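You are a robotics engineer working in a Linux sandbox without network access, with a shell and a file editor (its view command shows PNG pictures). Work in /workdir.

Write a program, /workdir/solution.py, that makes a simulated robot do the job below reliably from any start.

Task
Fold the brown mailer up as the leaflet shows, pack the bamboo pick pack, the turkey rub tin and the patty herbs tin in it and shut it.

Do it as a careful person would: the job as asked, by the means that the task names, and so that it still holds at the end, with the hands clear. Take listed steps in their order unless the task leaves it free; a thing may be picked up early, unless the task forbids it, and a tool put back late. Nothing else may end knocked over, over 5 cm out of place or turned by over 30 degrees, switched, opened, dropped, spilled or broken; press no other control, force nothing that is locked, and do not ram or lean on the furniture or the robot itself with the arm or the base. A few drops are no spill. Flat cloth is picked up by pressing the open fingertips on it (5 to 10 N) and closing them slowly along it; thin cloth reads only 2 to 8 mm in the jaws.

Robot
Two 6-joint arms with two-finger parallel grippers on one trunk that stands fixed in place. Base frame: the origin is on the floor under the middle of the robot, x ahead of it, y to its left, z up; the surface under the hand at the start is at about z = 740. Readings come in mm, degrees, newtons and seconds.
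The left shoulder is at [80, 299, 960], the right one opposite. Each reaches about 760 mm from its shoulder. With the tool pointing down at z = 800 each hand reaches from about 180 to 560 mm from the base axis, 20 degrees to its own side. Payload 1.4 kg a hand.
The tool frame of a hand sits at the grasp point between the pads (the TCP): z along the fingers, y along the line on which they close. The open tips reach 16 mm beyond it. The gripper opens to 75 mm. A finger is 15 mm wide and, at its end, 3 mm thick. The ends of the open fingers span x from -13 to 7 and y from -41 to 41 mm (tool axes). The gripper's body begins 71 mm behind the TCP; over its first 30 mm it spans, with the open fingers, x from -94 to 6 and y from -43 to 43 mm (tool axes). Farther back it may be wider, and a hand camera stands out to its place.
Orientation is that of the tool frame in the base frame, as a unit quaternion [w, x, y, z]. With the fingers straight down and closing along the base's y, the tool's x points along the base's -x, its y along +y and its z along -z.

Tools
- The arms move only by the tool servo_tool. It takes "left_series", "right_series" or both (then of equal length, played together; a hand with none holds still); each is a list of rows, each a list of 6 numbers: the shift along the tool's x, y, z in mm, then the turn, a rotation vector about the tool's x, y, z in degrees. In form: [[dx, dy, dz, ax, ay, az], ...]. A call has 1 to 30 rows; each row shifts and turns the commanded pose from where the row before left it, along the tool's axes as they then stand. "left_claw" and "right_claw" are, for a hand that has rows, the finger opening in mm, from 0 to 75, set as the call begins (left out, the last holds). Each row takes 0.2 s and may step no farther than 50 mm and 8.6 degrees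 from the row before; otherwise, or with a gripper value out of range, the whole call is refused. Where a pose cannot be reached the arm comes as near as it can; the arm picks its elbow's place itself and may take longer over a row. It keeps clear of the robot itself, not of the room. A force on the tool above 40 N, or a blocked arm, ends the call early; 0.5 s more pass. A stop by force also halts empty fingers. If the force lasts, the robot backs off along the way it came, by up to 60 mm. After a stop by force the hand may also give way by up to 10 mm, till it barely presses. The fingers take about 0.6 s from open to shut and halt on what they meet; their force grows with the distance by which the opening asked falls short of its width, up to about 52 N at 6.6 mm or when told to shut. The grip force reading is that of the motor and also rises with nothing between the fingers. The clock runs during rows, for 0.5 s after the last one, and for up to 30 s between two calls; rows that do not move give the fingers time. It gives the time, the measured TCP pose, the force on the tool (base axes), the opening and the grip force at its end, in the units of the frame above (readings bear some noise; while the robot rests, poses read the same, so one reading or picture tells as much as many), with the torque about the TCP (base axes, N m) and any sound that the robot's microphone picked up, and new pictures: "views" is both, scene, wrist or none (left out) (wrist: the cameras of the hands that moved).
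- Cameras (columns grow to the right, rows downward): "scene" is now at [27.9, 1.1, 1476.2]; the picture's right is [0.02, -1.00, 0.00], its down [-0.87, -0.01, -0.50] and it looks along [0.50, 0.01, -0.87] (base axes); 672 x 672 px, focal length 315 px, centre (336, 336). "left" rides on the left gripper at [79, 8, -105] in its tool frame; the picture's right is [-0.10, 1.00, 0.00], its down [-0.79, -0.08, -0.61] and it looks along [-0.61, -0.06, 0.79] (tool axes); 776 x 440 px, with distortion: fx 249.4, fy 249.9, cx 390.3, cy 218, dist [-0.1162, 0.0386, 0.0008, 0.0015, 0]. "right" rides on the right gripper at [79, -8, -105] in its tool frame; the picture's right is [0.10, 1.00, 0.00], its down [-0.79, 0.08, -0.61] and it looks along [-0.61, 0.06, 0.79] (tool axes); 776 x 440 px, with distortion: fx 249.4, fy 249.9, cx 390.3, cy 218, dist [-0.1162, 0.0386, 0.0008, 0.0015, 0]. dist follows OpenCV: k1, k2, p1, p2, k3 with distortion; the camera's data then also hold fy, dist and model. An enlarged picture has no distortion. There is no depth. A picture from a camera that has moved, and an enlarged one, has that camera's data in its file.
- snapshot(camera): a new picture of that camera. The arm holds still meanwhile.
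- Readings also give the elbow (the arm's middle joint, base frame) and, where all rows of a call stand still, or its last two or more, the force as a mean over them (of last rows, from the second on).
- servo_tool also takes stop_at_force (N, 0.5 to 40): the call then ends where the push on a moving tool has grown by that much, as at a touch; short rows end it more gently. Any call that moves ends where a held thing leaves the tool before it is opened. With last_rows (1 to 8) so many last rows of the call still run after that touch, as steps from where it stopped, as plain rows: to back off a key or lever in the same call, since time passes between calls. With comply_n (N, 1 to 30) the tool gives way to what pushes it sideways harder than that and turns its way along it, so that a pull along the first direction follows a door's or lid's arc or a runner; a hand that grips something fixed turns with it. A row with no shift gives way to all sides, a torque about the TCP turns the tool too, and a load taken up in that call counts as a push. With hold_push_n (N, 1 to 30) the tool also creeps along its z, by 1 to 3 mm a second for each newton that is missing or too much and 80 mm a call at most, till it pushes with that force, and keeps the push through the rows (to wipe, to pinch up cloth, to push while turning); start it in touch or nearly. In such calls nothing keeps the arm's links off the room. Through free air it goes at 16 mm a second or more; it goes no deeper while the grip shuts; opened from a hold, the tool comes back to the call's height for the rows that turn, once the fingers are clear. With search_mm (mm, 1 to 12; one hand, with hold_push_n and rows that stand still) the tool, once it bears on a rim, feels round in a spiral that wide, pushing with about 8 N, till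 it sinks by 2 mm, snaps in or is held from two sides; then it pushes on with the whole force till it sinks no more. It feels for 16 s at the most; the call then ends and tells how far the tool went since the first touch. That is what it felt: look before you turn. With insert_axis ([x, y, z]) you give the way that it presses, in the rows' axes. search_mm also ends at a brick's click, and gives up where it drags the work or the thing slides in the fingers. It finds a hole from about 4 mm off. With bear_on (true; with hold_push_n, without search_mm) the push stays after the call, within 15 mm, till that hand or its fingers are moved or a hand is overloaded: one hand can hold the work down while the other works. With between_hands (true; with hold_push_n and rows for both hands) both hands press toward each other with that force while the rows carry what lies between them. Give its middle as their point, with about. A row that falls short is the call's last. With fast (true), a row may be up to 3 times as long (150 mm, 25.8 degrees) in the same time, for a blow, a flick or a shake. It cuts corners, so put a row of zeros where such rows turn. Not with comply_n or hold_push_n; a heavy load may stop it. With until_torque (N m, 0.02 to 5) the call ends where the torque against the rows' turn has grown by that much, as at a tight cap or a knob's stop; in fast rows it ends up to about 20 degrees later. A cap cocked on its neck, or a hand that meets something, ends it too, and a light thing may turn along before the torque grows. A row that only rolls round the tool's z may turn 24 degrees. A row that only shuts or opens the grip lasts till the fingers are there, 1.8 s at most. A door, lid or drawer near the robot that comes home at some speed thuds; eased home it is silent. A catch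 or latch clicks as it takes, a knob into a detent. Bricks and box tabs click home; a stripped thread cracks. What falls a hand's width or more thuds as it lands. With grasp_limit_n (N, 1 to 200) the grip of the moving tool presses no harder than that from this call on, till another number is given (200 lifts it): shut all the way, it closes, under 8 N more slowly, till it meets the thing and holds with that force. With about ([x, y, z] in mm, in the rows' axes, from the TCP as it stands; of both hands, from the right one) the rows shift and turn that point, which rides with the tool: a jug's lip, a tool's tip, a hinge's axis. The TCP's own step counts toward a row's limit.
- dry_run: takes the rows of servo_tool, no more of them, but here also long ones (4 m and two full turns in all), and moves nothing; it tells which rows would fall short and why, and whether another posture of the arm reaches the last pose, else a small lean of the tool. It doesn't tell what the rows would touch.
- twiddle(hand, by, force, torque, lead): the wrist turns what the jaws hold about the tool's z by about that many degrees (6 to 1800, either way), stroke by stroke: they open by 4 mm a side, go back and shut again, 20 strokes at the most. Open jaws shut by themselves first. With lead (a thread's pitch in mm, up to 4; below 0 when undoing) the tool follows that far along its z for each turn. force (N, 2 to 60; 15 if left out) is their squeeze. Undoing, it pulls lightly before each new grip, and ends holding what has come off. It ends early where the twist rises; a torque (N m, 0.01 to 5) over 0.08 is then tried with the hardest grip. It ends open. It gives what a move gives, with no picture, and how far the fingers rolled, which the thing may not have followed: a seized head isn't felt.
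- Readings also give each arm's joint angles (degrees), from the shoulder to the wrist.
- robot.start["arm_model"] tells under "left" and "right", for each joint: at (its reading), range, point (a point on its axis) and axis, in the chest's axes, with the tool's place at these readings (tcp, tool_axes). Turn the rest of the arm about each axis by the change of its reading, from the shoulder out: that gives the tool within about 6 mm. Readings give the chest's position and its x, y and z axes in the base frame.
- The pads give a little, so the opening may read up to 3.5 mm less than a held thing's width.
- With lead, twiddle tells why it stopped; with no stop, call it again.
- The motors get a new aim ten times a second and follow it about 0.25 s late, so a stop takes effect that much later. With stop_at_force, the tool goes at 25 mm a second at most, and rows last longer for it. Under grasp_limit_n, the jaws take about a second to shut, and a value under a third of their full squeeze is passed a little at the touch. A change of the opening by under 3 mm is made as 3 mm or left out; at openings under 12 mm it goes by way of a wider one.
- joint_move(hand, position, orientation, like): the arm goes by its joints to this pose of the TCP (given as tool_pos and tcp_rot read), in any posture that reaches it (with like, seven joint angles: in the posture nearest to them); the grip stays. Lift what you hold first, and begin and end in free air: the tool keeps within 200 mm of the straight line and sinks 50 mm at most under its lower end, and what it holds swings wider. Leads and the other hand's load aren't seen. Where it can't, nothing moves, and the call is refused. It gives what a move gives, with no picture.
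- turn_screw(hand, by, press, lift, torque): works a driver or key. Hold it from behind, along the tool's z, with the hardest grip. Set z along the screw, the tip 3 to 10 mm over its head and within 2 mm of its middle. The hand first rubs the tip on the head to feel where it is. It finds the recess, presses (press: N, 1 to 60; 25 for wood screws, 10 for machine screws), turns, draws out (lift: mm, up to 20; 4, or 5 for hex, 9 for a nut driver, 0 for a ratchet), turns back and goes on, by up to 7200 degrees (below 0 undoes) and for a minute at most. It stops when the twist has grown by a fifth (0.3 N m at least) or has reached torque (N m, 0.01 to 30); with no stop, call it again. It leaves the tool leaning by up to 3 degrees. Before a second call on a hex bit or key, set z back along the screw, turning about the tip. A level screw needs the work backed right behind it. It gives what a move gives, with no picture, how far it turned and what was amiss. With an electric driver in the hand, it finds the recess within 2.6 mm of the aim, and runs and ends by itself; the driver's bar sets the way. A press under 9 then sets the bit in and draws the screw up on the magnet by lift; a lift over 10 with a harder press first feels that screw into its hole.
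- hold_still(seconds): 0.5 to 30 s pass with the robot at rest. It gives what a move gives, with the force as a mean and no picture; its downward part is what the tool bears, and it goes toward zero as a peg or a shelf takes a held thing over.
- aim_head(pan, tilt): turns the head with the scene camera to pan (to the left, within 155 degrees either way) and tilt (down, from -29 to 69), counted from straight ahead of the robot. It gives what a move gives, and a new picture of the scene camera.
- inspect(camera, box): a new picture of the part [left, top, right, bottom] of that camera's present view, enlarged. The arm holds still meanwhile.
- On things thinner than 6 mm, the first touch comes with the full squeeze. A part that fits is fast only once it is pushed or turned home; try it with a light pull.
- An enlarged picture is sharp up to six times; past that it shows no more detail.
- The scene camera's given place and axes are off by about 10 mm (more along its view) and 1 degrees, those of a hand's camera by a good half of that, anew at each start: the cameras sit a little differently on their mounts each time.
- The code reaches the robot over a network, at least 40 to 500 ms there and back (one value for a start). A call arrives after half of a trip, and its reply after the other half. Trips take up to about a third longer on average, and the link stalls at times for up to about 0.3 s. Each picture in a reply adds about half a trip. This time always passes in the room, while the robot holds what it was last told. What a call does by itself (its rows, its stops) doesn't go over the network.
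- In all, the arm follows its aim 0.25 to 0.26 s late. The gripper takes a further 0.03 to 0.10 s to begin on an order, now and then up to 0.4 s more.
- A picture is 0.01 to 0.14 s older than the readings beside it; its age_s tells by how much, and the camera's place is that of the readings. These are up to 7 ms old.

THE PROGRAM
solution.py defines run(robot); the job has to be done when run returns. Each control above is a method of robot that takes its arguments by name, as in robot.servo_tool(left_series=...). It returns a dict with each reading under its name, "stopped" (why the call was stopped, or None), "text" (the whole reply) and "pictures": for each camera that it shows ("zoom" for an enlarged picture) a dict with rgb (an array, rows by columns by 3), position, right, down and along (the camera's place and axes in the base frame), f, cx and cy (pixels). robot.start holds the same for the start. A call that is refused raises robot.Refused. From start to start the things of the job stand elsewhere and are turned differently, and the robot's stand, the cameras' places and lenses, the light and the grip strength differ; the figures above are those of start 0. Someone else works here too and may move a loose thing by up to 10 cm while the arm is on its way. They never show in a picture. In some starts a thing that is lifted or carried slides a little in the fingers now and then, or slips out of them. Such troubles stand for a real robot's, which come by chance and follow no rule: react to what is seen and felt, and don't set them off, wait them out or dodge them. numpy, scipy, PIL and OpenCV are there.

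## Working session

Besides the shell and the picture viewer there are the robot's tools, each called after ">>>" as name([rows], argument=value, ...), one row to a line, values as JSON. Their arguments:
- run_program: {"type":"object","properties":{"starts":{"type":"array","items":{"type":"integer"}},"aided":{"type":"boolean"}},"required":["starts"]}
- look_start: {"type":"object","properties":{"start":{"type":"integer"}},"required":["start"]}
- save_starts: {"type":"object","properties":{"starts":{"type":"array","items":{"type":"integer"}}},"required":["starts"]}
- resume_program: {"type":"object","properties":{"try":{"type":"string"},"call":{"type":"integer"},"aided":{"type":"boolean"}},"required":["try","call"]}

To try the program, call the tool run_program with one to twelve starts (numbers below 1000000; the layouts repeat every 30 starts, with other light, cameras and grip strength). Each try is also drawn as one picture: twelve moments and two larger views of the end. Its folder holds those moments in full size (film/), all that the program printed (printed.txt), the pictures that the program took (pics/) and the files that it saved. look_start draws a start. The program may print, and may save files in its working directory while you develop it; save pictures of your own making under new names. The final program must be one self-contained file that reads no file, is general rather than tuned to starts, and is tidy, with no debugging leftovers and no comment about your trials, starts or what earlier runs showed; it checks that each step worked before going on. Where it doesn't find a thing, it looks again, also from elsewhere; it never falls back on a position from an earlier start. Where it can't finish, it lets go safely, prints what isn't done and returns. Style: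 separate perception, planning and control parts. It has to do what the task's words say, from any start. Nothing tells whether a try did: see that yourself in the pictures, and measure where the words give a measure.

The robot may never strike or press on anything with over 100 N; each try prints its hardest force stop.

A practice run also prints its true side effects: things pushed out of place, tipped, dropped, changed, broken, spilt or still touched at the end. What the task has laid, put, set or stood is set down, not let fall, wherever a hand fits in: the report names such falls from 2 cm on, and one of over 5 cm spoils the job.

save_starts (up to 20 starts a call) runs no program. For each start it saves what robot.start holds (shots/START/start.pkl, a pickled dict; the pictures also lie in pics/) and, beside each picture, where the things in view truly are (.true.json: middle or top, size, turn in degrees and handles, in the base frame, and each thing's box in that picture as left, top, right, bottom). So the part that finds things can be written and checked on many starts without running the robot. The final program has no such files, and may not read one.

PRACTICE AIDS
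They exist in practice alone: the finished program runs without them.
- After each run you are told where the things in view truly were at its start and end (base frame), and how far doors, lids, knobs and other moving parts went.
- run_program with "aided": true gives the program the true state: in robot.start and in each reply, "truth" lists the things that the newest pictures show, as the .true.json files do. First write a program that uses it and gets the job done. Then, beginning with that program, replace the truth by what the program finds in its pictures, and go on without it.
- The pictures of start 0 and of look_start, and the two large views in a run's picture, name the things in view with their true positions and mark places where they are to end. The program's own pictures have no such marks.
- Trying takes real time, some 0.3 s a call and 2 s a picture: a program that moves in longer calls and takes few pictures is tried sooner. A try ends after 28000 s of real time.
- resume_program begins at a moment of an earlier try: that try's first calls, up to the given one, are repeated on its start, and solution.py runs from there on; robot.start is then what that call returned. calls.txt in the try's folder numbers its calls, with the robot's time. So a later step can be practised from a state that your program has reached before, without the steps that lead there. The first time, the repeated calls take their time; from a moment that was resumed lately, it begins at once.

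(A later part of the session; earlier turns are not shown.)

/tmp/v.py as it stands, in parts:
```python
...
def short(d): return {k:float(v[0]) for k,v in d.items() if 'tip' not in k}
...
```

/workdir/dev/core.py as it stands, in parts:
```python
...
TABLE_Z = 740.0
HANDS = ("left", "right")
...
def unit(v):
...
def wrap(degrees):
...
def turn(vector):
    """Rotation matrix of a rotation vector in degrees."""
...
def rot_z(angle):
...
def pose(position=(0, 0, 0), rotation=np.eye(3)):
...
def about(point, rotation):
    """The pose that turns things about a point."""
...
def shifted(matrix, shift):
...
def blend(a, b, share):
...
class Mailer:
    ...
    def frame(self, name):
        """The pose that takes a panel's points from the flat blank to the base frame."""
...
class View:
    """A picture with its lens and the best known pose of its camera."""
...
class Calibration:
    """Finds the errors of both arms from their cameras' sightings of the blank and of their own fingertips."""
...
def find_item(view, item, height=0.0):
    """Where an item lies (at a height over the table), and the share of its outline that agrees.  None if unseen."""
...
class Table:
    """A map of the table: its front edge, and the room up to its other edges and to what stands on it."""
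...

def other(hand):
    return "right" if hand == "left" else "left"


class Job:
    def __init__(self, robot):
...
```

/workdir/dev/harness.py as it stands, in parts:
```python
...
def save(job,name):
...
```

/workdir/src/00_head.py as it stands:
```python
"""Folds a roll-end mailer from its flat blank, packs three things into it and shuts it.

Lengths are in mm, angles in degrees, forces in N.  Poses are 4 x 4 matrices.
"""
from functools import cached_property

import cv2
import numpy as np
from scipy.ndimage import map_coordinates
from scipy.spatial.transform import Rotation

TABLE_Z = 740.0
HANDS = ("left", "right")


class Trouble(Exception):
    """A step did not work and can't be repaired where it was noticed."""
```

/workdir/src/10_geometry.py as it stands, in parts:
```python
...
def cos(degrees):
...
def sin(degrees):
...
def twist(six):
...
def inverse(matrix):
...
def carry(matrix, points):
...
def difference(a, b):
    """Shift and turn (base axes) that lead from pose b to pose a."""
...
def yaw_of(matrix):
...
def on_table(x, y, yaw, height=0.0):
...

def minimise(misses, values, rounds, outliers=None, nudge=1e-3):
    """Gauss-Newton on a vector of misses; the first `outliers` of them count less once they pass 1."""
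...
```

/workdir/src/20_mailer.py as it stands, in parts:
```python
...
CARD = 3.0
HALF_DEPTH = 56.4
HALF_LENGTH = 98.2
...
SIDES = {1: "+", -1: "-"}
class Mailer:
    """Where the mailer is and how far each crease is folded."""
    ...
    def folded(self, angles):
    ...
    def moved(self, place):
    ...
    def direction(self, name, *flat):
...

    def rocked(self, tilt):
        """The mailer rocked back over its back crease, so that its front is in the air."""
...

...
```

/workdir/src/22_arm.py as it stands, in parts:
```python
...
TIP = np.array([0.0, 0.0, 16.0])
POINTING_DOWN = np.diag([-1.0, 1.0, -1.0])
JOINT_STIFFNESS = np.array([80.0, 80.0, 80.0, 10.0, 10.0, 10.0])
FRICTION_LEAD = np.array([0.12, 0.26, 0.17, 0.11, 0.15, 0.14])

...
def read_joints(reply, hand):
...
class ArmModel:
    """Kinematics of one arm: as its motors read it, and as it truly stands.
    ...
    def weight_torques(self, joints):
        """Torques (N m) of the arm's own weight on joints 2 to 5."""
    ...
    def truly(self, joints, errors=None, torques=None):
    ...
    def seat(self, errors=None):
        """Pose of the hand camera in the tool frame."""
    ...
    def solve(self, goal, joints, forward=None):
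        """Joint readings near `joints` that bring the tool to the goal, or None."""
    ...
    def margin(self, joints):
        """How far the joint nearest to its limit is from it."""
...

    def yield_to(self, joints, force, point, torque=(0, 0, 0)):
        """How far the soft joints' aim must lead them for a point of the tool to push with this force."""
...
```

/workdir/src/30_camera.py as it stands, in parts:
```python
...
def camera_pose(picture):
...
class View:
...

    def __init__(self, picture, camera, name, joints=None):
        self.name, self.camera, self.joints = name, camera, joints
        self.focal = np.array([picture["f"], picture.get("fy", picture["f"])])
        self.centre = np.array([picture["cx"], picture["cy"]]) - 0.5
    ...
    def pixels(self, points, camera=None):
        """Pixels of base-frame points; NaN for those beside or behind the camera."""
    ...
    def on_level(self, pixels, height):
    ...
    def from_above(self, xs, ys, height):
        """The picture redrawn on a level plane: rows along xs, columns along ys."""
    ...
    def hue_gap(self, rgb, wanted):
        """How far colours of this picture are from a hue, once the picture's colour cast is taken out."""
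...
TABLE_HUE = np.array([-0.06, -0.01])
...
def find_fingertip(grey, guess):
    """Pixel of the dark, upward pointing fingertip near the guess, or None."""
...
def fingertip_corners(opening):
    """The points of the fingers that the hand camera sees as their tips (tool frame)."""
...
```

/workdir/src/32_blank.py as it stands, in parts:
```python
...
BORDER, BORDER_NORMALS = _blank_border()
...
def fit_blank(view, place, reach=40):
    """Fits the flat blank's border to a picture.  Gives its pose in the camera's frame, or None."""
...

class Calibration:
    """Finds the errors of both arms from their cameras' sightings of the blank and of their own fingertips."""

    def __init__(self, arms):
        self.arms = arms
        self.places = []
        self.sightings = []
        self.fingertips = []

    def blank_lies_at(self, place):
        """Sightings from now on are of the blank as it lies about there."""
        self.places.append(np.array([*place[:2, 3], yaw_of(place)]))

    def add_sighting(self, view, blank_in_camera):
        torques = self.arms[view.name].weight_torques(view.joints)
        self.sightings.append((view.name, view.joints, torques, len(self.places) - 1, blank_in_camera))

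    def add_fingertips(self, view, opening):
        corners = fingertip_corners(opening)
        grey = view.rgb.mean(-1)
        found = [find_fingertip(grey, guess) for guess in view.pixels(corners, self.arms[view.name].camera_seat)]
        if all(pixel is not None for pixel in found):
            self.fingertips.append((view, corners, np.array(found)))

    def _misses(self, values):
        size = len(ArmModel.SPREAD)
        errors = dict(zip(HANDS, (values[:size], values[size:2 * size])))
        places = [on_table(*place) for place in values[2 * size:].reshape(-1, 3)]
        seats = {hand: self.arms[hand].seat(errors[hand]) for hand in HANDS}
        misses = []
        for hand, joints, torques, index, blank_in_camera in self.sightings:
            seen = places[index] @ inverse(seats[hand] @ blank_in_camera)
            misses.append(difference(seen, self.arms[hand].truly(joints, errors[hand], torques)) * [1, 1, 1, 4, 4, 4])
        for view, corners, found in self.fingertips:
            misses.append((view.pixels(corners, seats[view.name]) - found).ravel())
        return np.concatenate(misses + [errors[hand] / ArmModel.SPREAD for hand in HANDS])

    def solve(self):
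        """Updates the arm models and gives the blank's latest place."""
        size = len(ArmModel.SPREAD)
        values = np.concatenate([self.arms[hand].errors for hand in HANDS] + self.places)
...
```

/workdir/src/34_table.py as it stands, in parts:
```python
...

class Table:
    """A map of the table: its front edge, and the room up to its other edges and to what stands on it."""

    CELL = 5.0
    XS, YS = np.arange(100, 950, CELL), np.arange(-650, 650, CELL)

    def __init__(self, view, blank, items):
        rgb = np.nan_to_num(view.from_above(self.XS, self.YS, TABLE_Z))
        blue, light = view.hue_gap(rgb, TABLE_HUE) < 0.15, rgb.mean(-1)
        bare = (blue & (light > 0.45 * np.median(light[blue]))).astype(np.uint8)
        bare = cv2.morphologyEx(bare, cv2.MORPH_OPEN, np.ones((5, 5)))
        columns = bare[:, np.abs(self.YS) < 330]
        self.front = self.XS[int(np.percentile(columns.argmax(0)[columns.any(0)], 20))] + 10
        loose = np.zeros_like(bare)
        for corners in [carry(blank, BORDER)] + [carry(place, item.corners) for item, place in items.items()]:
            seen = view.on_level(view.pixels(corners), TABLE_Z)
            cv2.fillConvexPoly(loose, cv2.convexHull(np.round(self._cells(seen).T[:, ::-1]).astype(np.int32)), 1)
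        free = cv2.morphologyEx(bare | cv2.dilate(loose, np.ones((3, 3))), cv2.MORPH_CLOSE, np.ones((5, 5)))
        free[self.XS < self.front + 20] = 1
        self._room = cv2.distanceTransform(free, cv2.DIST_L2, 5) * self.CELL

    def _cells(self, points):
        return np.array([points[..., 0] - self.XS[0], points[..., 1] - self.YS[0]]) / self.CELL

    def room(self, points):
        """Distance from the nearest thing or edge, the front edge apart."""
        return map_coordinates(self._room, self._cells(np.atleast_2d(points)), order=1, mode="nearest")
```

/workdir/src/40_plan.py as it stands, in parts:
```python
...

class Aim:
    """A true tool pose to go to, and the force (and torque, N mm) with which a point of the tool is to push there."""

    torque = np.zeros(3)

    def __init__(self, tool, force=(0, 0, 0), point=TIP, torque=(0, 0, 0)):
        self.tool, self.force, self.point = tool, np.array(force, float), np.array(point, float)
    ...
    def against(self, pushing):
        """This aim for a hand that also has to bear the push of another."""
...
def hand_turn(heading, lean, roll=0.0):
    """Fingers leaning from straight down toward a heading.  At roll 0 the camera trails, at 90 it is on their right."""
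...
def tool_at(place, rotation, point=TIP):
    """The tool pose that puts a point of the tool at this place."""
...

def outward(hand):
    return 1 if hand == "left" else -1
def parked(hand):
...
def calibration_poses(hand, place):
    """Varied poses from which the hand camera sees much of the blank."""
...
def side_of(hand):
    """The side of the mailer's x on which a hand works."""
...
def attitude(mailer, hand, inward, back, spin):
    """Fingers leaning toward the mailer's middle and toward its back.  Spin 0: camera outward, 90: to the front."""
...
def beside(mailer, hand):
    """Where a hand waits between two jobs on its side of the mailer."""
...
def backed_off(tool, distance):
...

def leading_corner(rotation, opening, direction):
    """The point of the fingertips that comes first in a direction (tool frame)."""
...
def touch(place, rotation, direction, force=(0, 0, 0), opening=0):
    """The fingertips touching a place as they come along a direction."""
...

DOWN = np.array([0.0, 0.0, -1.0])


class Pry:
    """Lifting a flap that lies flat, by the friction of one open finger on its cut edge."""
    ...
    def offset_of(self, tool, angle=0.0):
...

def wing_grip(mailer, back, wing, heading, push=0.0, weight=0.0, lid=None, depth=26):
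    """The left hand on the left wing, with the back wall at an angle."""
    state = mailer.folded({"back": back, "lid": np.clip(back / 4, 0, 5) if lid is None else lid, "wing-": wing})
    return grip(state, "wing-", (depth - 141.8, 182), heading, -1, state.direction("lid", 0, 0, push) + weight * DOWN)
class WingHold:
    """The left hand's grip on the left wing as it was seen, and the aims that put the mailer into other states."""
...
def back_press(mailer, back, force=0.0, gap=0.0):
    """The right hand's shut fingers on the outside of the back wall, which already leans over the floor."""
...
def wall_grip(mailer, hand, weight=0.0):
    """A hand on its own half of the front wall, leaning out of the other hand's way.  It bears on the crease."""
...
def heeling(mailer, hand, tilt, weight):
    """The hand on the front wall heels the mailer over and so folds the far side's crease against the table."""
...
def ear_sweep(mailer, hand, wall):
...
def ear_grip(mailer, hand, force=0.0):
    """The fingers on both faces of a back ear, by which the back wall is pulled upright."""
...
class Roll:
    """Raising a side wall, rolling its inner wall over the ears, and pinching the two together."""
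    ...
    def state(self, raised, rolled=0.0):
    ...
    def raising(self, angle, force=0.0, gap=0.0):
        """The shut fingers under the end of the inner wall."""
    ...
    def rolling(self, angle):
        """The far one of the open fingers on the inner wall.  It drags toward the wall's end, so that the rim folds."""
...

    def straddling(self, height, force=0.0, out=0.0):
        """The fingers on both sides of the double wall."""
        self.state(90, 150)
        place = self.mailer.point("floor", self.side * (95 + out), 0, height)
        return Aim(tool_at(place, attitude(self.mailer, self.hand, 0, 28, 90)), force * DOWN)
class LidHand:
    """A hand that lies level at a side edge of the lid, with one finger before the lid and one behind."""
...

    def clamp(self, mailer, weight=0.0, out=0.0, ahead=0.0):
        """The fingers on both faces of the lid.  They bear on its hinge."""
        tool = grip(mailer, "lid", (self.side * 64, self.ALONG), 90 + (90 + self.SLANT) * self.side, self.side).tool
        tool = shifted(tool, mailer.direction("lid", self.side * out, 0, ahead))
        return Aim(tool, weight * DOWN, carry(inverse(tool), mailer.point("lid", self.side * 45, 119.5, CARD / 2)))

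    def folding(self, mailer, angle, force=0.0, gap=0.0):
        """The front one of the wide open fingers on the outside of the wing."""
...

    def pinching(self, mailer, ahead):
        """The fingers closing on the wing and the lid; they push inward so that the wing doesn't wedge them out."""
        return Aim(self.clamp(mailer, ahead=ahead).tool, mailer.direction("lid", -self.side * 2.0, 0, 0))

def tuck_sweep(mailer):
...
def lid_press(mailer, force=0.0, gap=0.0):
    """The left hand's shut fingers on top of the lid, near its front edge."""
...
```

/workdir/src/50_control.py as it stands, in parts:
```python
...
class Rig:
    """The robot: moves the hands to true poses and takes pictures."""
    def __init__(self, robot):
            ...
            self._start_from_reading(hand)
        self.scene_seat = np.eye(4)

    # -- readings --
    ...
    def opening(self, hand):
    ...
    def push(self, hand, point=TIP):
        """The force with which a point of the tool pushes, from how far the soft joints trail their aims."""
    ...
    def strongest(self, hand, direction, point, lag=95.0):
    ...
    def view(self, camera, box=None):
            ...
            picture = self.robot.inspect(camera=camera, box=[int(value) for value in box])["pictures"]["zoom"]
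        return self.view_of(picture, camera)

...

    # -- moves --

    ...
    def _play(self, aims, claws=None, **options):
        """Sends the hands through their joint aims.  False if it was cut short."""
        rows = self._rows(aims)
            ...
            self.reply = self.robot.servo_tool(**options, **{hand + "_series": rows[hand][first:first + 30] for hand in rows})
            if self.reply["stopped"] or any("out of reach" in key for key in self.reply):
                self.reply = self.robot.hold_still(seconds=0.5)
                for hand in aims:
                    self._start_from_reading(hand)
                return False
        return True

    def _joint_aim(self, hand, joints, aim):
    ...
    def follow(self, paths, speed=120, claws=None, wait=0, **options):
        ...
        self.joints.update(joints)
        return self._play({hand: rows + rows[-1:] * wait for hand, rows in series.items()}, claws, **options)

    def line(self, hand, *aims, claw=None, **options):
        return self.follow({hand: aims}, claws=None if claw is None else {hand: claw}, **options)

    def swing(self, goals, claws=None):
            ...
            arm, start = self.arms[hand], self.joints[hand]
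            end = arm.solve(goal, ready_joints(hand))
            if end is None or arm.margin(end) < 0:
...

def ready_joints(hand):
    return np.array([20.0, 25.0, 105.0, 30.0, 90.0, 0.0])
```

View /tmp/a.png

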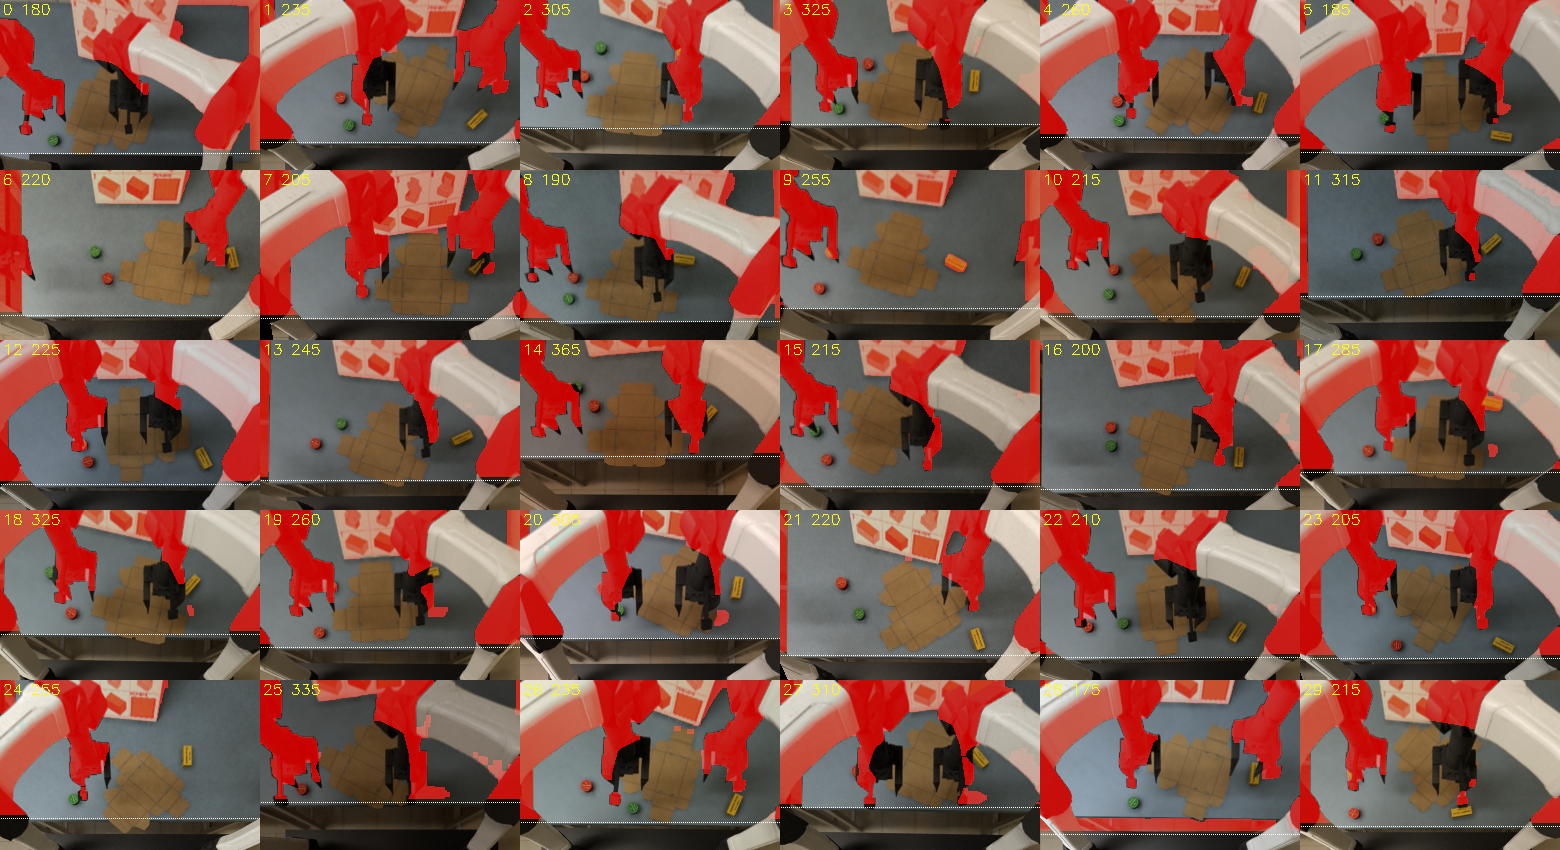

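```bash
cd /workdir; mkdir -p old && cp -r src dev old/
cat > src/21_items.py <<'E'
# ======================================================================================
# Models: the things to pack
# ======================================================================================

class Item:
    """A thing to pack.  Its frame is under its middle, x along its length.  Its berth is in the mailer's frame."""

    def __init__(self, name, colour, length, width, height, berth):
        self.name, self.colour, self.width, self.height, self.berth = name, np.array(colour), width, height, berth
        self.round = length == width
        if self.round:
            outline = [(width / 2 * cos(angle), width / 2 * sin(angle)) for angle in range(0, 360, 15)]
        else:
            outline = [(x * length / 2, y * width / 2) for x in (-1, 0, 1) for y in (-1, 1)]
        self.corners = np.array([(x, y, z) for x, y in outline for z in (0, height)], float)
        self.radius = np.linalg.norm(outline, axis=1).max()


ITEMS = (Item("bamboo pick pack", (0.29, -1.42), 100, 40, 18, (0, 34)),
         Item("turkey rub tin", (1.04, -0.44), 53, 53, 20, (36, -15)),
         Item("patty herbs tin", (-0.48, -0.70), 53, 53, 20, (-36, -15)))


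E
python3 - <<'E'
import re
p='src/34_table.py'; s=open(p).read()
a=s.index('class Table:')
s=s[:a]+'''class Table:
    """A map of the table: its front edge, and the room up to its other edges and to what stands on it."""

    CELL = 5.0
    XS, YS = np.arange(100, 950, CELL), np.arange(-650, 650, CELL)

    def __init__(self, view, blank, items):
        rgb = np.nan_to_num(view.from_above(self.XS, self.YS, TABLE_Z))
        blue, light = view.hue_gap(rgb, TABLE_HUE) < 0.15, rgb.mean(-1)
        bare = (blue & (light > 0.45 * np.median(light[blue]))).astype(np.uint8)
        bare = cv2.morphologyEx(bare, cv2.MORPH_OPEN, np.ones((5, 5)))
        loose = np.zeros_like(bare)
        for corners in [carry(blank, BORDER)] + [carry(place, item.corners) for item, place in items.items()]:
            seen = view.on_level(view.pixels(corners), TABLE_Z)
            cv2.fillConvexPoly(loose, cv2.convexHull(np.round(self._cells(seen).T[:, ::-1]).astype(np.int32)), 1)
        parts = cv2.connectedComponents(bare)[1]
        columns = (bare & np.isin(parts, parts[self.XS > 420]))[:, np.abs(self.YS) < 400]
        self.front = self.XS[int(np.percentile(columns.argmax(0)[columns.any(0)], 25))]
        free = cv2.morphologyEx(bare | cv2.dilate(loose, np.ones((5, 5))), cv2.MORPH_CLOSE, np.ones((7, 7)))
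        free[self.XS < self.front + 30] = 1
        self._room = cv2.distanceTransform(free, cv2.DIST_L2, 5) * self.CELL

    def _cells(self, points):
        return np.array([points[..., 0] - self.XS[0], points[..., 1] - self.YS[0]]) / self.CELL

    def room(self, points):
        """Distance from the nearest thing or edge, the front edge apart."""
        return map_coordinates(self._room, self._cells(np.atleast_2d(points)), order=1, mode="nearest")


'''
open(p,'w').write(s)

p='src/32_blank.py'; s=open(p).read()
a=s.index('class Calibration:')
s=s[:a]+'''class Calibration:
    """Finds the errors of both arms and of all cameras from sightings of the blank and of the fingertips."""

    SCENE_SPREAD = np.array([10, 10, 20, 1, 1, 1.0])

    def __init__(self, arms):
        self.arms = arms
        self.scene_errors = np.zeros(6)
        self.places, self.scene_sightings, self.sightings, self.fingertips = [], [], [], []

    def camera(self, view):
        """The true pose of a picture's camera, as far as it is known."""
        if view.name == "scene":
            return view.stated @ twist(self.scene_errors)
        return self.arms[view.name].truly(view.joints) @ self.arms[view.name].seat()

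    def add_round(self, place, scene_view, hand_views):
        """Takes pictures of the blank as it lay about there.  Gives how many sightings the worse hand has had."""
        self.places.append(np.array([*place[:2, 3], yaw_of(place)]))
        self.scene_sightings.append((scene_view.stated, fit_blank(scene_view, place)))
        for view in hand_views:
            self._add_fingertips(view)
        for _ in range(2):
            hand_views = [view for view in hand_views if not self._add_sighting(view)]
            self._solve()
        return min(sum(sighting[0] == hand for sighting in self.sightings) for hand in HANDS)

    def _add_sighting(self, view):
        view.camera = self.camera(view)
        blank_in_camera = fit_blank(view, on_table(*self.places[-1]))
        if blank_in_camera is None:
            return False
        torques = self.arms[view.name].weight_torques(view.joints)
        self.sightings.append((view.name, view.joints, torques, len(self.places) - 1, blank_in_camera))
        return True

    def _add_fingertips(self, view):
        corners = fingertip_corners(WIDE_OPEN)
        grey = view.rgb.mean(-1)
        found = [find_fingertip(grey, guess) for guess in view.pixels(corners, self.arms[view.name].camera_seat)]
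        if all(pixel is not None for pixel in found):
            self.fingertips.append((view, corners, np.array(found)))

    def _split(self, values):
        left, right, scene, places = np.split(values, np.cumsum([len(ArmModel.SPREAD)] * 2 + [6]))
        return {"left": left, "right": right}, scene, list(places.reshape(-1, 3))

    def _misses(self, values):
        errors, scene, places = self._split(values)
        places = [on_table(*place) for place in places]
        seats = {hand: self.arms[hand].seat(errors[hand]) for hand in HANDS}
        misses = []
        for hand, joints, torques, index, blank_in_camera in self.sightings:
            seen = places[index] @ inverse(seats[hand] @ blank_in_camera)
            misses.append(difference(seen, self.arms[hand].truly(joints, errors[hand], torques)) * [1, 1, 1, 4, 4, 4])
        for view, corners, found in self.fingertips:
            misses.append((view.pixels(corners, seats[view.name]) - found).ravel())
        for (stated, blank_in_camera), place in zip(self.scene_sightings, places):
            misses.append(difference(stated @ twist(scene) @ blank_in_camera, place) * [3, 3, 1.5, 6, 6, 15])
        return np.concatenate(misses + [errors[hand] / ArmModel.SPREAD for hand in HANDS] + [scene / self.SCENE_SPREAD])

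    def _solve(self):
        values = np.concatenate([self.arms[hand].errors for hand in HANDS] + [self.scene_errors] + self.places)
        values = minimise(self._misses, values, 2)
        values = minimise(lambda trial: self._misses(trial) / 2.5, values, 3,
                          outliers=6 * len(self.sightings) + 4 * len(self.fingertips))
        errors, self.scene_errors, self.places = self._split(values)
        for hand in HANDS:
            self.arms[hand].errors = errors[hand]


'''
open(p,'w').write(s)

p='src/30_camera.py'; s=open(p).read()
s=s.replace('''    def __init__(self, picture, camera, name, joints=None):
        self.name, self.camera, self.joints = name, camera, joints
''','''    def __init__(self, picture, name, joints=None):
        self.name, self.joints = name, joints
        self.camera = self.stated = camera_pose(picture)
''')
open(p,'w').write(s)
p='src/22_arm.py'; s=open(p).read()
s=s.replace('POINTING_DOWN =','WIDE_OPEN = 75.0\nPOINTING_DOWN =')
open(p,'w').write(s)
p='src/10_geometry.py'; s=open(p).read()
s=s.replace('''def minimise(''','''def levelled(matrix, height=0.0):
    """The pose laid flat on the table."""
    return on_table(*matrix[:2, 3], yaw_of(matrix), height)


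def apart(a, b, lever=100.0):
    """How far two poses are apart, with their turn counted on a lever."""
    step = difference(a, b)
    return np.linalg.norm(step[:3]) + lever * np.radians(np.linalg.norm(step[3:]))


def minimise(''')
open(p,'w').write(s)
E
cat tools/build.py
python3 - <<'E'
# lean of the leaflet from start 0 and 21
import sys,pickle; sys.path.insert(0,'/workdir/dev')
from PIL import Image
Image.open('/workdir/shots/21/pics/000_scene.png').crop((200,100,500,330)).resize((900,690),Image.LANCZOS).save('/tmp/a.png')
E
```

```text
import glob
s=''.join(open(f).read() for f in sorted(glob.glob('/workdir/src/*.py'))).rstrip()+'\n'
open('/workdir/dev/core.py','w').write(s)
```

View /tmp/a.png

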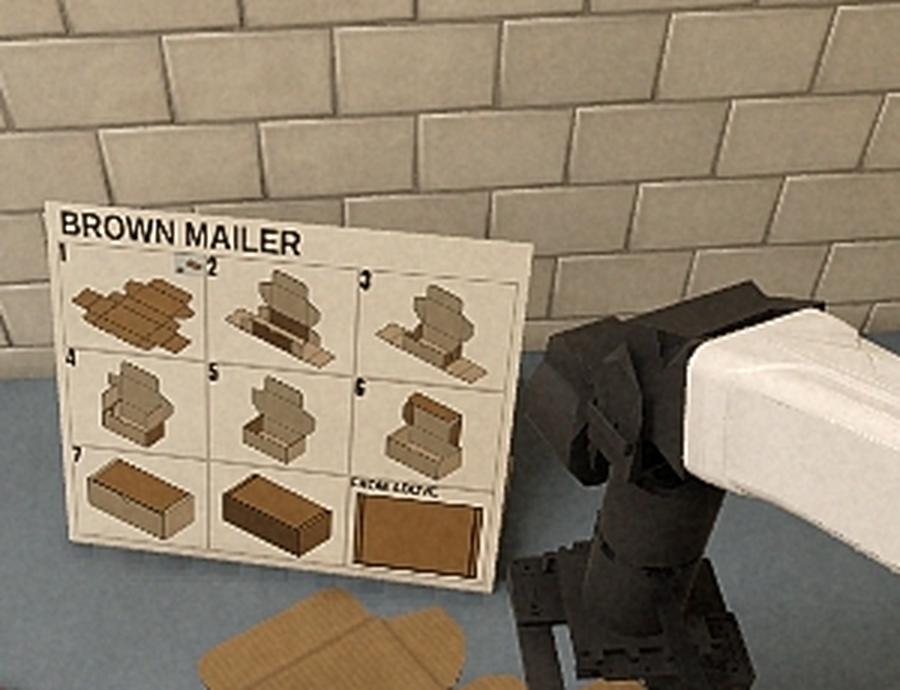

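```bash
cd /workdir; python3 tools/build.py; python3 - <<'E'
import sys,pickle; sys.path.insert(0,'/workdir/dev')
from core import *
np.set_printoptions(precision=1,suppress=True)
st=pickle.load(open('shots/21/start.pkl','rb')); v=View(st['pictures']['scene'],'scene')
px=np.array([(69,541),(494,592),(46,203),(534,244)])/3+[200,100]-.5
b=v.on_level(px[:2],742); print(b); d=unit(b[1]-b[0]); n=np.cross([0,0,1],d)
def m(x):
    up=n*x[0]+[0,0,x[1]]; return (v.pixels(b+up)-px[2:]).ravel()
x=minimise(m,[50,250],10); print(x,m(x),np.degrees(np.arctan2(*x)))
E
```

```text
[[ 781.   274.3  742. ]
 [ 676.4 -146.   742. ]]
[154.2 266.8] [-0.  -0.4  0.8  0.4] 30.016323960824188
```

```bash
cd /workdir; python3 - <<'E'
s=open('src/40_plan.py').read()
a=s.index('# ======================================================================================\n# Planning: the folds')
open('src/44_folds.py','w').write(s[a:].replace('DOWN = np.array([0.0, 0.0, -1.0])\n\n\n','').replace("        self.state(90, 150)\n","").replace("'back'",'"back"'))
s=s[:a]
s=s.replace('class Aim:','DOWN = np.array([0.0, 0.0, -1.0])\n\n\nclass Aim:').replace('    torque = np.zeros(3)\n\n','')
s=s.replace('def outward(hand):','def other(hand):\n    return "right" if hand == "left" else "left"\n\n\ndef outward(hand):')
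s=s.replace('''def leading_corner(''','''def raised(tool, height):
    return shifted(tool, -height * DOWN)


def leading_corner(''')
open('src/40_plan.py','w').write(s)

s=open('src/22_arm.py').read()
s=s.replace('FRICTION_LEAD =','READY_JOINTS = np.array([20.0, 25.0, 105.0, 30.0, 90.0, 0.0])\nFRICTION_LEAD =')
s=s.replace('''    def yield_to(''','''    def ease(self, tool):
        """The joints' margin at a tool pose; below 0 if the pose is out of reach or the camera meets the trunk."""
        joints = self.solve(tool, READY_JOINTS)
        camera = carry(tool, [90, 0, -115])
        return -1.0 if joints is None or (camera[0] < 180 and camera[2] < 950) else self.margin(joints)

    def bearing(self, place):
        """Heading and distance of a place from the shoulder."""
        offset = place[:2] - self.points[0][:2]
        return np.degrees(np.arctan2(offset[1], offset[0])), np.linalg.norm(offset)

    def yield_to(''')
open('src/22_arm.py','w').write(s)

s=open('src/50_control.py').read()
s=s.replace('''        self.scene_seat = np.eye(4)
''','''        self.calibration = Calibration(self.arms)
''')
a=s.index('        return self.view_of(picture, camera)'); b=s.index('    # -- moves --')
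s=s[:a]+'''        view = View(picture, camera, None if camera == "scene" else self.read_joints(camera))
        view.camera = self.calibration.camera(view)
        return view

    def close_view(self, place, radius):
        """An enlarged picture of the scene camera, of what lies within a radius of a place."""
        middle = self.overview.pixels(np.asarray(place, float))
        half = radius * self.overview.focal[0] / carry(inverse(self.overview.camera), place)[2]
        middle = np.clip(middle, half, self.overview.size - half)
        return self.view("scene", [*(middle - half), *(middle + half)])

    def look_over(self):
        self.overview = self.view("scene")
        return self.overview

    def heard(self, sound):
        return sound in str(self.reply.get("heard"))

'''+s[b:]
s=s.replace('''        self.calibration = Calibration(self.arms)
''','''        self.calibration = Calibration(self.arms)
        self.overview = None
''')
s=s.replace('''joint aims.  False if it was cut short."""''','''joint aims."""''')
s=s.replace('''            if self.reply["stopped"] or any("out of reach" in key for key in self.reply):
                self.reply = self.robot.hold_still(seconds=0.5)
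                for hand in aims:
                    self._start_from_reading(hand)
                return False
        return True
''','''            cut_short = self.reply["stopped"] or next((key for key in self.reply if "out of reach" in key), None)
            if cut_short:
                self.reply = self.robot.hold_still(seconds=0.5)
                for hand in aims:
                    self._start_from_reading(hand)
                raise Trouble(f"a move was cut short ({cut_short})")
''')
s=s.replace('return self._play(','self._play(').replace('return self.follow(','self.follow(').replace('ready_joints(hand))','READY_JOINTS)')
s=s[:s.index('def ready_joints')]
open('src/50_control.py','w').write(s)
E
cat > src/42_table_plan.py <<'E'
# ======================================================================================
# Planning: making room on the table, and packing
# ======================================================================================

BLANK_PIVOT = np.array([0.0, 45.0, CARD])


def hand_for(place):
    return "left" if place[1, 3] > 0 else "right"


def sliding_turn(arm, point):
    """An attitude in which the shut fingers can press on a point of the table."""
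    heading, distance = arm.bearing(point)
    turns = [hand_turn(heading, np.interp(distance, [380, 640], [14, 47]), roll) for roll in (0, 40, -40, 80, -80)]
    for rotation in turns:
        if min(arm.ease(tool_at(point - height * DOWN, rotation)) for height in (0, 50)) > 5:
            return rotation
    return turns[0]


def distance_to_way(points, start, end):
    way = (end - start)[:2]
    offsets = np.atleast_2d(points)[:, :2] - start[:2]
    shares = np.clip(offsets @ way / (way @ way + 1e-9), 0, 1)
    return np.linalg.norm(offsets - shares[:, None] * way, axis=1).min()


class Layout:
    """Where on the table the work is done, and where the things wait for it."""

    def __init__(self, table, arms):
        self.table, self.arms = table, arms
        self.home = np.clip(table.front + 70, 420, 435)
        flat_places = [on_table(x, 0, -90) for x in np.arange(self.home, 325, -5)]
        self.flat = next((place for place in flat_places if table.room(carry(place, BORDER)).min() > 22), flat_places[-1])

    def at(self, ahead=0.0, y=0.0, yaw=0.0):
        """A place of the mailer near its home, with its front to the robot."""
        return on_table(self.home + ahead, y, yaw - 90)

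    def is_handy(self, item, places, slack=0.0):
        """Whether an item lies where a hand can take it from above."""
        spot = places[item][:3, 3]
        others = [np.linalg.norm(place[:3, 3] - spot) - thing.radius for thing, place in places.items() if thing is not item]
        return (self.arms[hand_for(places[item])].bearing(spot)[1] < (490 if item.round else 430) - slack
                and spot[0] > 290 + slack and min(others, default=99) > item.radius + 25 + slack)

    def is_stowed(self, item, places):
        return self.is_handy(item, places) and abs(places[item][1, 3]) > 335 + item.radius

    def stowage(self, item, places, obstacles):
        """The nearest spot beside the work to which an item can be slid in a straight line."""
        start = places[item][:3, 3]
        obstacles = np.vstack([obstacles] + [carry(place, thing.corners) for thing, place in places.items() if thing is not item])
        spots = [np.array([x, np.sign(start[1]) * (y + item.radius), TABLE_Z])
                 for x in np.arange(self.table.front + 50 + item.radius, 600, 15) for y in (365, 390)]
        spots = [spot for spot in spots if self.is_handy(item, {**places, item: pose(spot)}, slack=25)]
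        if not spots:
            raise Trouble(f"there is no room for the {item.name}")
        return min(spots, key=lambda spot: np.linalg.norm(spot - start)
                   + 20 * max(item.radius + 15 - distance_to_way(obstacles, start, spot), 0)
                   + 20 * max(item.radius + 40 - self.table.room(spot)[0], 0))

    def next_blank_place(self, place, places):
        """Where to slide the blank next, on its way to its place for folding."""
        goal, yaw = carry(self.flat, BLANK_PIVOT), yaw_of(place)
        to_turn = wrap(yaw_of(self.flat) - yaw)
        turned = to_turn / np.ceil(abs(to_turn) / 62 + 1e-6)
        start, border = carry(place, BLANK_PIVOT), BORDER[::4] - BLANK_PIVOT

        def cost(option):
            pivot, step = option
            lack = 0.0
            for share in (0.2, 0.4, 0.6, 0.8, 1.0):
                points = start + share * (pivot - start) + border @ rot_z(yaw + share * step).T
                rooms = [self.table.room(points).min(), points[:, 0].min() - 125]
                rooms += [np.linalg.norm(points - spot[:3, 3], axis=1).min() - thing.radius for thing, spot in places.items()]
                lack += max(20 - min(rooms), 0)
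            return np.linalg.norm(pivot - goal) + 4 * abs(turned - step) + 4 * lack

        pivot, step = min(((goal + [dx, dy, 0], step) for dx in range(-30, 61, 15) for dy in range(-100, 101, 25)
                           for step in (turned, turned / 2)), key=cost)
        return pose(pivot - rot_z(yaw + step) @ BLANK_PIVOT, rot_z(yaw + step))


def blank_spots(start, end):
    """Where the two hands press on the blank to slide it."""
    halfway = rot_z(-wrap(yaw_of(end) - yaw_of(start)) / 2)
    return {hand: carry(start, BLANK_PIVOT) + halfway @ [0, outward(hand) * 95, 0] for hand in HANDS}


def item_seat(item):
    """The tool's pose in the frame of an item that it holds."""
    return tool_at([0, 0, 5], hand_turn(0, 15 if item.round else 0))


def item_pick(arm, item, places):
    """The item's frame, turned so that the hand can take it and the open fingers keep off the other items."""
    place = places[item]
    heading = arm.bearing(place[:3, 3])[0]
    yaws = [heading + by for by in (0, 25, -25, 50, -50, 75, -75)] if item.round else [yaw_of(place), yaw_of(place) + 180]
    others = [spot[:3, 3] for thing, spot in places.items() if thing is not item]

    def merit(frame):
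        ease = min(arm.ease(raised(frame @ item_seat(item), height)) for height in (0, 60))
        fingers = carry(frame, [[0, -45, 0], [0, 45, 0]])
        room = min((np.linalg.norm(fingers - spot, axis=1).min() for spot in others), default=99)
        return 1000 * (ease > 3) + 10 * min(room, 65) + min(ease, 20) - 0.1 * abs(wrap(yaw_of(frame) - heading))

    return max((pose(place[:3, 3], rot_z(yaw)) for yaw in yaws), key=merit)


def item_way_in(mailer, item, hand):
    """An item's frames on its way into the mailer: beside it, over its wall, over its berth, low, and set down."""
    side, (x, y) = side_of(hand), item.berth
    rotation = rot_z(90 if item.round else 90 + 90 * side)
    entry, rest = (y - 6, y) if item.round else (0, 0)
    outside = side * (HALF_LENGTH + item.radius + 30)
    spots = [(outside, -20, 26), (outside, -20, 80), (x, entry, 80), (x, entry, 30), (x, entry, 8), (x, rest, 7), (x, rest, 1)]
    return [mailer.place @ pose(spot, rotation) for spot in spots]


def pack_push(mailer, hand, y, height):
    """The shut fingers in front of the pick pack, to push it to the back wall."""
    return tool_at(mailer.point("floor", 0, y, height), attitude(mailer, hand, 0, np.interp(y, [-25, 10], [0, 12]), 0))


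E
cat > src/60_job.py <<'E'
# ======================================================================================
# Control: the state of the job, and moves that several steps use
# ======================================================================================

class Job:
    """What is known of the work.  The holder is the hand that keeps the mailer still; `grips` names gripped panels."""

    def __init__(self, robot):
        self.rig = Rig(robot)
        self.mailer = self.layout = self.holder = None
        self.grips = {}
        self.places = {}

    # -- looking --

    def look(self):
        """Corrects what is expected of the mailer by a picture."""
        raise NotImplementedError

    def expect(self, angles):
        self.mailer = self.mailer.folded(angles)

    def find_blank(self):
        """Finds the flat blank.  Gives the picture that shows it."""
        rig = self.rig
        for _ in range(3):
            rough = find_blank(rig.look_over())
            if rough is not None:
                view = rig.close_view(carry(rough, BLANK_PIVOT), 290)
                sighting = fit_blank(view, rough)
                if sighting is not None:
                    self.mailer = Mailer(levelled(view.camera @ sighting))
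                    return view
        raise Trouble("the flat mailer was not found")

    def find_items(self, items):
        """Finds items on the table; where the head camera doesn't see one, the hands look for it."""
        rig, found = self.rig, {}

        def search(view):
            for item in items:
                sighting = find_item(view, item)
                if sighting is not None and sighting[1] > found.get(item, (None, 0.5))[1]:
                    found[item] = sighting
            return len(found) == len(items)

        spots = [(self.places[item][:3, 3], 190) for item in items if item in self.places]
        spots += [((470, y, TABLE_Z), 300) for y in (310, -310, 0)]
        lookouts = [(hand, y) for y in (380, 150) for hand in HANDS]
        if not any(search(rig.close_view(*spot)) for spot in spots) and \
                not any(search(self._view_from_above(*lookout)) for lookout in lookouts):
            raise Trouble(" and ".join(item.name for item in items if item not in found) + " not found")
        self.places.update({item: place for item, (place, _) in found.items()})

    def _view_from_above(self, hand, y):
        self.rig.swing({hand: tool_at([360, outward(hand) * y, 1000], hand_turn(0, 0))})
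        view = self.rig.view(hand)
        self.park(hand)
        return view

    # -- free moves --

    def park(self, *hands):
        self.rig.swing({hand: parked(hand) for hand in hands})

    def stand_by(self, hand):
        self.rig.swing({hand: beside(self.mailer, hand)})

    def let_go(self, hand, opening=30):
        """Takes the force off a hand, opens it if it grips, and draws it back along its fingers."""
        rig, tool = self.rig, self.rig.tool(hand)
        if self.holder == hand:
            self.holder = None
        self.work(hand, tool)
        if self.grips.pop(hand, None):
            self.work(hand, tool, claw=opening, grasp_limit_n=200, wait=2)
        else:
            tool = raised(tool, 15)
        self.work(hand, tool, backed_off(tool, 75), speed=150)

    def slide(self, starts, move, force):
        """Presses the shut fingers on a thing at some points and slides it over the table."""
        rig = self.rig

        def press(hand, point, push=0.0):
            return touch(point, sliding_turn(rig.arms[hand], point), DOWN, push * DOWN)

        middle = np.mean(list(starts.values()), 0)
        step = difference(move @ pose(middle), pose(middle))
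        moves = [pose(share * step[:3]) @ about(middle, turn(share * step[3:])) for share in (0.25, 0.5, 0.75, 1)]
        rig.follow({hand: [press(hand, start - 6 * DOWN), press(hand, start, force)] for hand, start in starts.items()}, speed=60)
        rig.follow({hand: [press(hand, carry(part, start), force) for part in moves] for hand, start in starts.items()}, speed=80)
        ends = {hand: rig.goal[hand] for hand in starts}
        for _ in range(2):
            rig.follow({hand: [Aim(shifted(rig.goal[hand].tool, (end.place() - rig.point(hand, end.point)) * [1, 1, 0]),
                                   end.force, end.point)] for hand, end in ends.items()}, speed=80)
        rig.follow({hand: [Aim(rig.tool(hand), end.force, end.point), rig.tool(hand), raised(rig.tool(hand), 50)]
                    for hand, end in ends.items()})

    def hover(self, points):
        """Brings the shut fingers over points of the table."""
        rig = self.rig
        rig.swing({hand: raised(touch(point, sliding_turn(rig.arms[hand], point), DOWN).tool, 45)
                   for hand, point in points.items()}, claws={hand: 0 for hand in points})

    # -- one hand holds the mailer, the other works on it --

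    def hold(self, hand, panel, spot, leaning, force=18.0):
        """Presses a panel on the table."""
        rig = self.rig

        def above():
            place = self.mailer.point(panel, side_of(hand) * spot[0], spot[1], CARD)
            return touch(place, attitude(self.mailer, hand, *leaning), DOWN)

        rig.swing({hand: raised(backed_off(above().tool, 70), 15)}, claws={hand: 0})
        self.look()
        aim = above()
        rig.line(hand, raised(aim.tool, 15), raised(aim.tool, -3), speed=90)
        force = min(force, rig.strongest(hand, DOWN, aim.point))
        self.holder = hand
        self.work(hand, Aim(rig.tool(hand), force * DOWN, aim.point), speed=90)
        self.look()

    def work(self, hand, *aims, claw=None, **options):
        """Moves a hand through aims, while the holder takes its push."""
        paths = {hand: [aim if isinstance(aim, Aim) else Aim(aim) for aim in aims]}
        if self.holder == other(hand):
            held = self.rig.goal[self.holder]
            if self.grips.get(self.holder) == "lid":
                paths[self.holder] = [Aim(held.tool, 5 * DOWN, held.point).against(aim) for aim in paths[hand]]
            else:
                paths[self.holder] = [Aim(held.tool, [*(-0.55 * aim.force[:2]), held.force[2]], held.point)
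                                      for aim in paths[hand]]
        self.rig.follow(paths, claws=None if claw is None else {hand: claw}, **options)

    def pinch(self, hand, aim, panel, force=200, layers=1):
        """Shuts the fingers on a panel and checks that they have it."""
        self.grips[hand] = panel
        self.work(hand, aim, claw=0, grasp_limit_n=force, wait=4)
        if abs(self.rig.opening(hand) - layers * CARD + 0.5) > 1.5 * layers:
            raise Trouble(f"the {hand} hand missed the panel '{panel}'")

    def push_through(self, sweep, end, speed=80):
        """Brings the shut fingers to a panel and folds it to an angle.  Gives the force that this took."""
        rig, hand, start = self.rig, sweep.hand, sweep.start
        ready = sweep.aim(start, gap=16)
        rig.swing({hand: backed_off(ready.tool, 50)}, claws={hand: 0})
        self.work(hand, ready, sweep.aim(start, gap=2), speed=90)
        angles = np.linspace(start, end, int((end - start) / 12) + 2)[1:]
        self.work(hand, *[sweep.aim(angle, sweep.force(angle)) for angle in angles], speed=speed)
        return sweep.force(end)


E
cat > src/62_prepare.py <<'E'
# ======================================================================================
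# Steps: getting ready
# ======================================================================================

def calibrate(job):
    """Shows the blank to all cameras, to learn where the hands and the cameras truly are."""
    rig = job.rig
    job.park(*HANDS)
    job.find_blank()
    place, views = job.mailer.place, []
    for hand in HANDS:
        for goal in calibration_poses(hand, place):
            if rig.arms[hand].ease(goal) > 2:
                rig.swing({hand: goal}, claws={hand: WIDE_OPEN})
                views.append(rig.view(hand))
        job.park(hand)
    scene = job.find_blank()
    if apart(job.mailer.place, place) > 5:
        raise Trouble("the mailer was moved meanwhile")
    sightings = rig.calibration.add_round(job.mailer.place, scene, views)
    rig.models_changed()
    job.mailer = Mailer(on_table(*rig.calibration.places[-1]))
    if sightings < 3:
        raise Trouble("a hand camera did not see the mailer")


def survey(job):
    job.park(*HANDS)
    job.find_blank()
    job.find_items(ITEMS)
    job.layout = Layout(Table(job.rig.overview, job.mailer.place, job.places), job.rig.arms)


def stow(job, item, obstacles):
    """Slides an item to a spot beside the work."""
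    hand = hand_for(job.places[item])
    job.hover({hand: carry(job.places[item], [0, 0, item.height])})
    if item_in_view(job, hand, item) < 25:
        place = job.places[item]
        spot = job.layout.stowage(item, job.places, obstacles)
        job.slide({hand: carry(place, [0, 0, item.height])}, pose(spot - place[:3, 3]), 4.0)
        job.places[item] = shifted(place, spot - place[:3, 3])
    job.park(hand)
    job.find_items([item])


def item_in_view(job, hand, item):
    """Looks at an item with the hand that is over it.  Gives how far it lies from where it was thought to be."""
    sighting = find_item(job.rig.view(hand), item)
    if sighting is None:
        return np.inf
    known, job.places[item] = job.places[item], sighting[0]
    return np.linalg.norm(known[:3, 3] - sighting[0][:3, 3])


def make_room(job):
    """Clears the items out of the way and turns the blank so that its front wall is next to the robot."""
    layout = job.layout
    job.park(*HANDS)
    for _ in range(16):
        job.find_blank()
        place = job.mailer.place
        in_the_way = [item for item in ITEMS if not layout.is_stowed(item, job.places)]
        if in_the_way:
            stow(job, max(in_the_way, key=lambda item: abs(job.places[item][1, 3])), carry(place, BORDER))
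        elif apart(place, layout.flat, lever=200) > 25:
            goal = layout.next_blank_place(place, job.places)
            job.hover(blank_spots(place, goal))
            job.slide(blank_spots(place, goal), goal @ inverse(place), 5.0)
            job.park(*HANDS)
        else:
            return
    raise Trouble("the mailer could not be laid ready")


E
cat > src/64_fold.py <<'E'
# ======================================================================================
# Steps: the back and front walls
#
# A crease springs back by some 65 degrees, so each is folded that much too far, or held till it is locked.
# ======================================================================================

def pry_wing(job):
    """Lifts the left wing off the table, so that a finger gets under it."""
    rig, hand = job.rig, "left"
    pry, press, lift, angle = Pry(job.mailer, hand, "wing-", "wing-", (141.8, 184), 27), 5.0, 2.2, 45
    rig.swing({hand: backed_off(pry.aim(0, (-9, 0, 15)).tool, 30)}, claws={hand: pry.OPENING})
    job.work(hand, pry.aim(0, (-9, 0, 6)), speed=90)
    rig.settle(hand, within=2)
    job.work(hand, pry.aim(0, (-8, 0, -3)), pry.aim(0, (3, 0, -3)), speed=40)
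    rig.trim[hand][:] = 0
    job.work(hand, pry.aim(0, pry.offset_of(rig.tool(hand)) + [0.3 * press, 0, -0.6], press, -3), speed=60)
    offset = pry.offset_of(rig.tool(hand))
    job.work(hand, *[pry.aim(step, offset, press, lift * min(step / 12, 1)) for step in np.linspace(0, angle, 7)[1:]], speed=70)
    job.work(hand, pry.aim(0.7 * angle, offset, 0.6 * press), pry.aim(0.6 * angle, (-15, offset[1], 0)), speed=90)
    job.expect({"wing-": 18})


def take_flat_wing(job):
    """The left hand takes the left wing of the flat blank, while the right one holds the lid down."""
    rig, hand = job.rig, "left"
    job.hold("right", "lid", (40, 150), (15, 25, 45))
    for _ in range(4):
        pry_wing(job)
        job.look()
        if job.mailer.angles["wing-"] > 10:
            break
        job.work(hand, raised(rig.goal[hand].tool, 30))
    else:
        raise Trouble("the wing could not be lifted")
    scoop, out = wing_grip(job.mailer, 0, 42, 20, depth=26), job.mailer.direction("floor", -1, 0, 0)
    job.work(hand, raised(shifted(scoop.tool, 45 * out), 8), claw=50)
    job.work(hand, shifted(scoop.tool, 28 * out))
    rig.settle(hand, within=2)
    job.work(hand, scoop, speed=50)
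    job.pinch(hand, scoop, "wing-", force=20)
    job.expect({"wing-": 42})
    job.let_go("right")


def raise_back_wall(job):
    """The left hand rolls the lid and the back wall over the floor by the wing."""
    rig, hand = job.rig, "left"
    job.hold("right", "floor", (60, -25), (30, 32, 10))
    mailer = job.mailer
    job.work(hand, *[wing_grip(mailer, *state, push=2.2) for state in BACK_WALL_ROLL],
             wing_grip(mailer, 111, 0, -36, push=0.7, weight=3.5), speed=90)
    job.expect({"back": 114, "wing-": 0})
    job.let_go("right")
    rig.line("right", shifted(rig.tool("right"), mailer.direction("floor", 230, 0, 30)), speed=200)


def overfold_back_wall(job):
    """The right hand presses the back wall far down, so that it stays upright; the left one bends the lid back."""
    rig = job.rig
    mailer = job.mailer.moved(job.layout.at(-5, -80, 11))
    job.work("left", wing_grip(mailer, 118, -3, -36, weight=4.2), wing_grip(mailer, 138, -13, -36, weight=3.3), speed=80)
    job.mailer = mailer.folded({"back": 136, "wing-": -8, "lid": 7})
    job.look()
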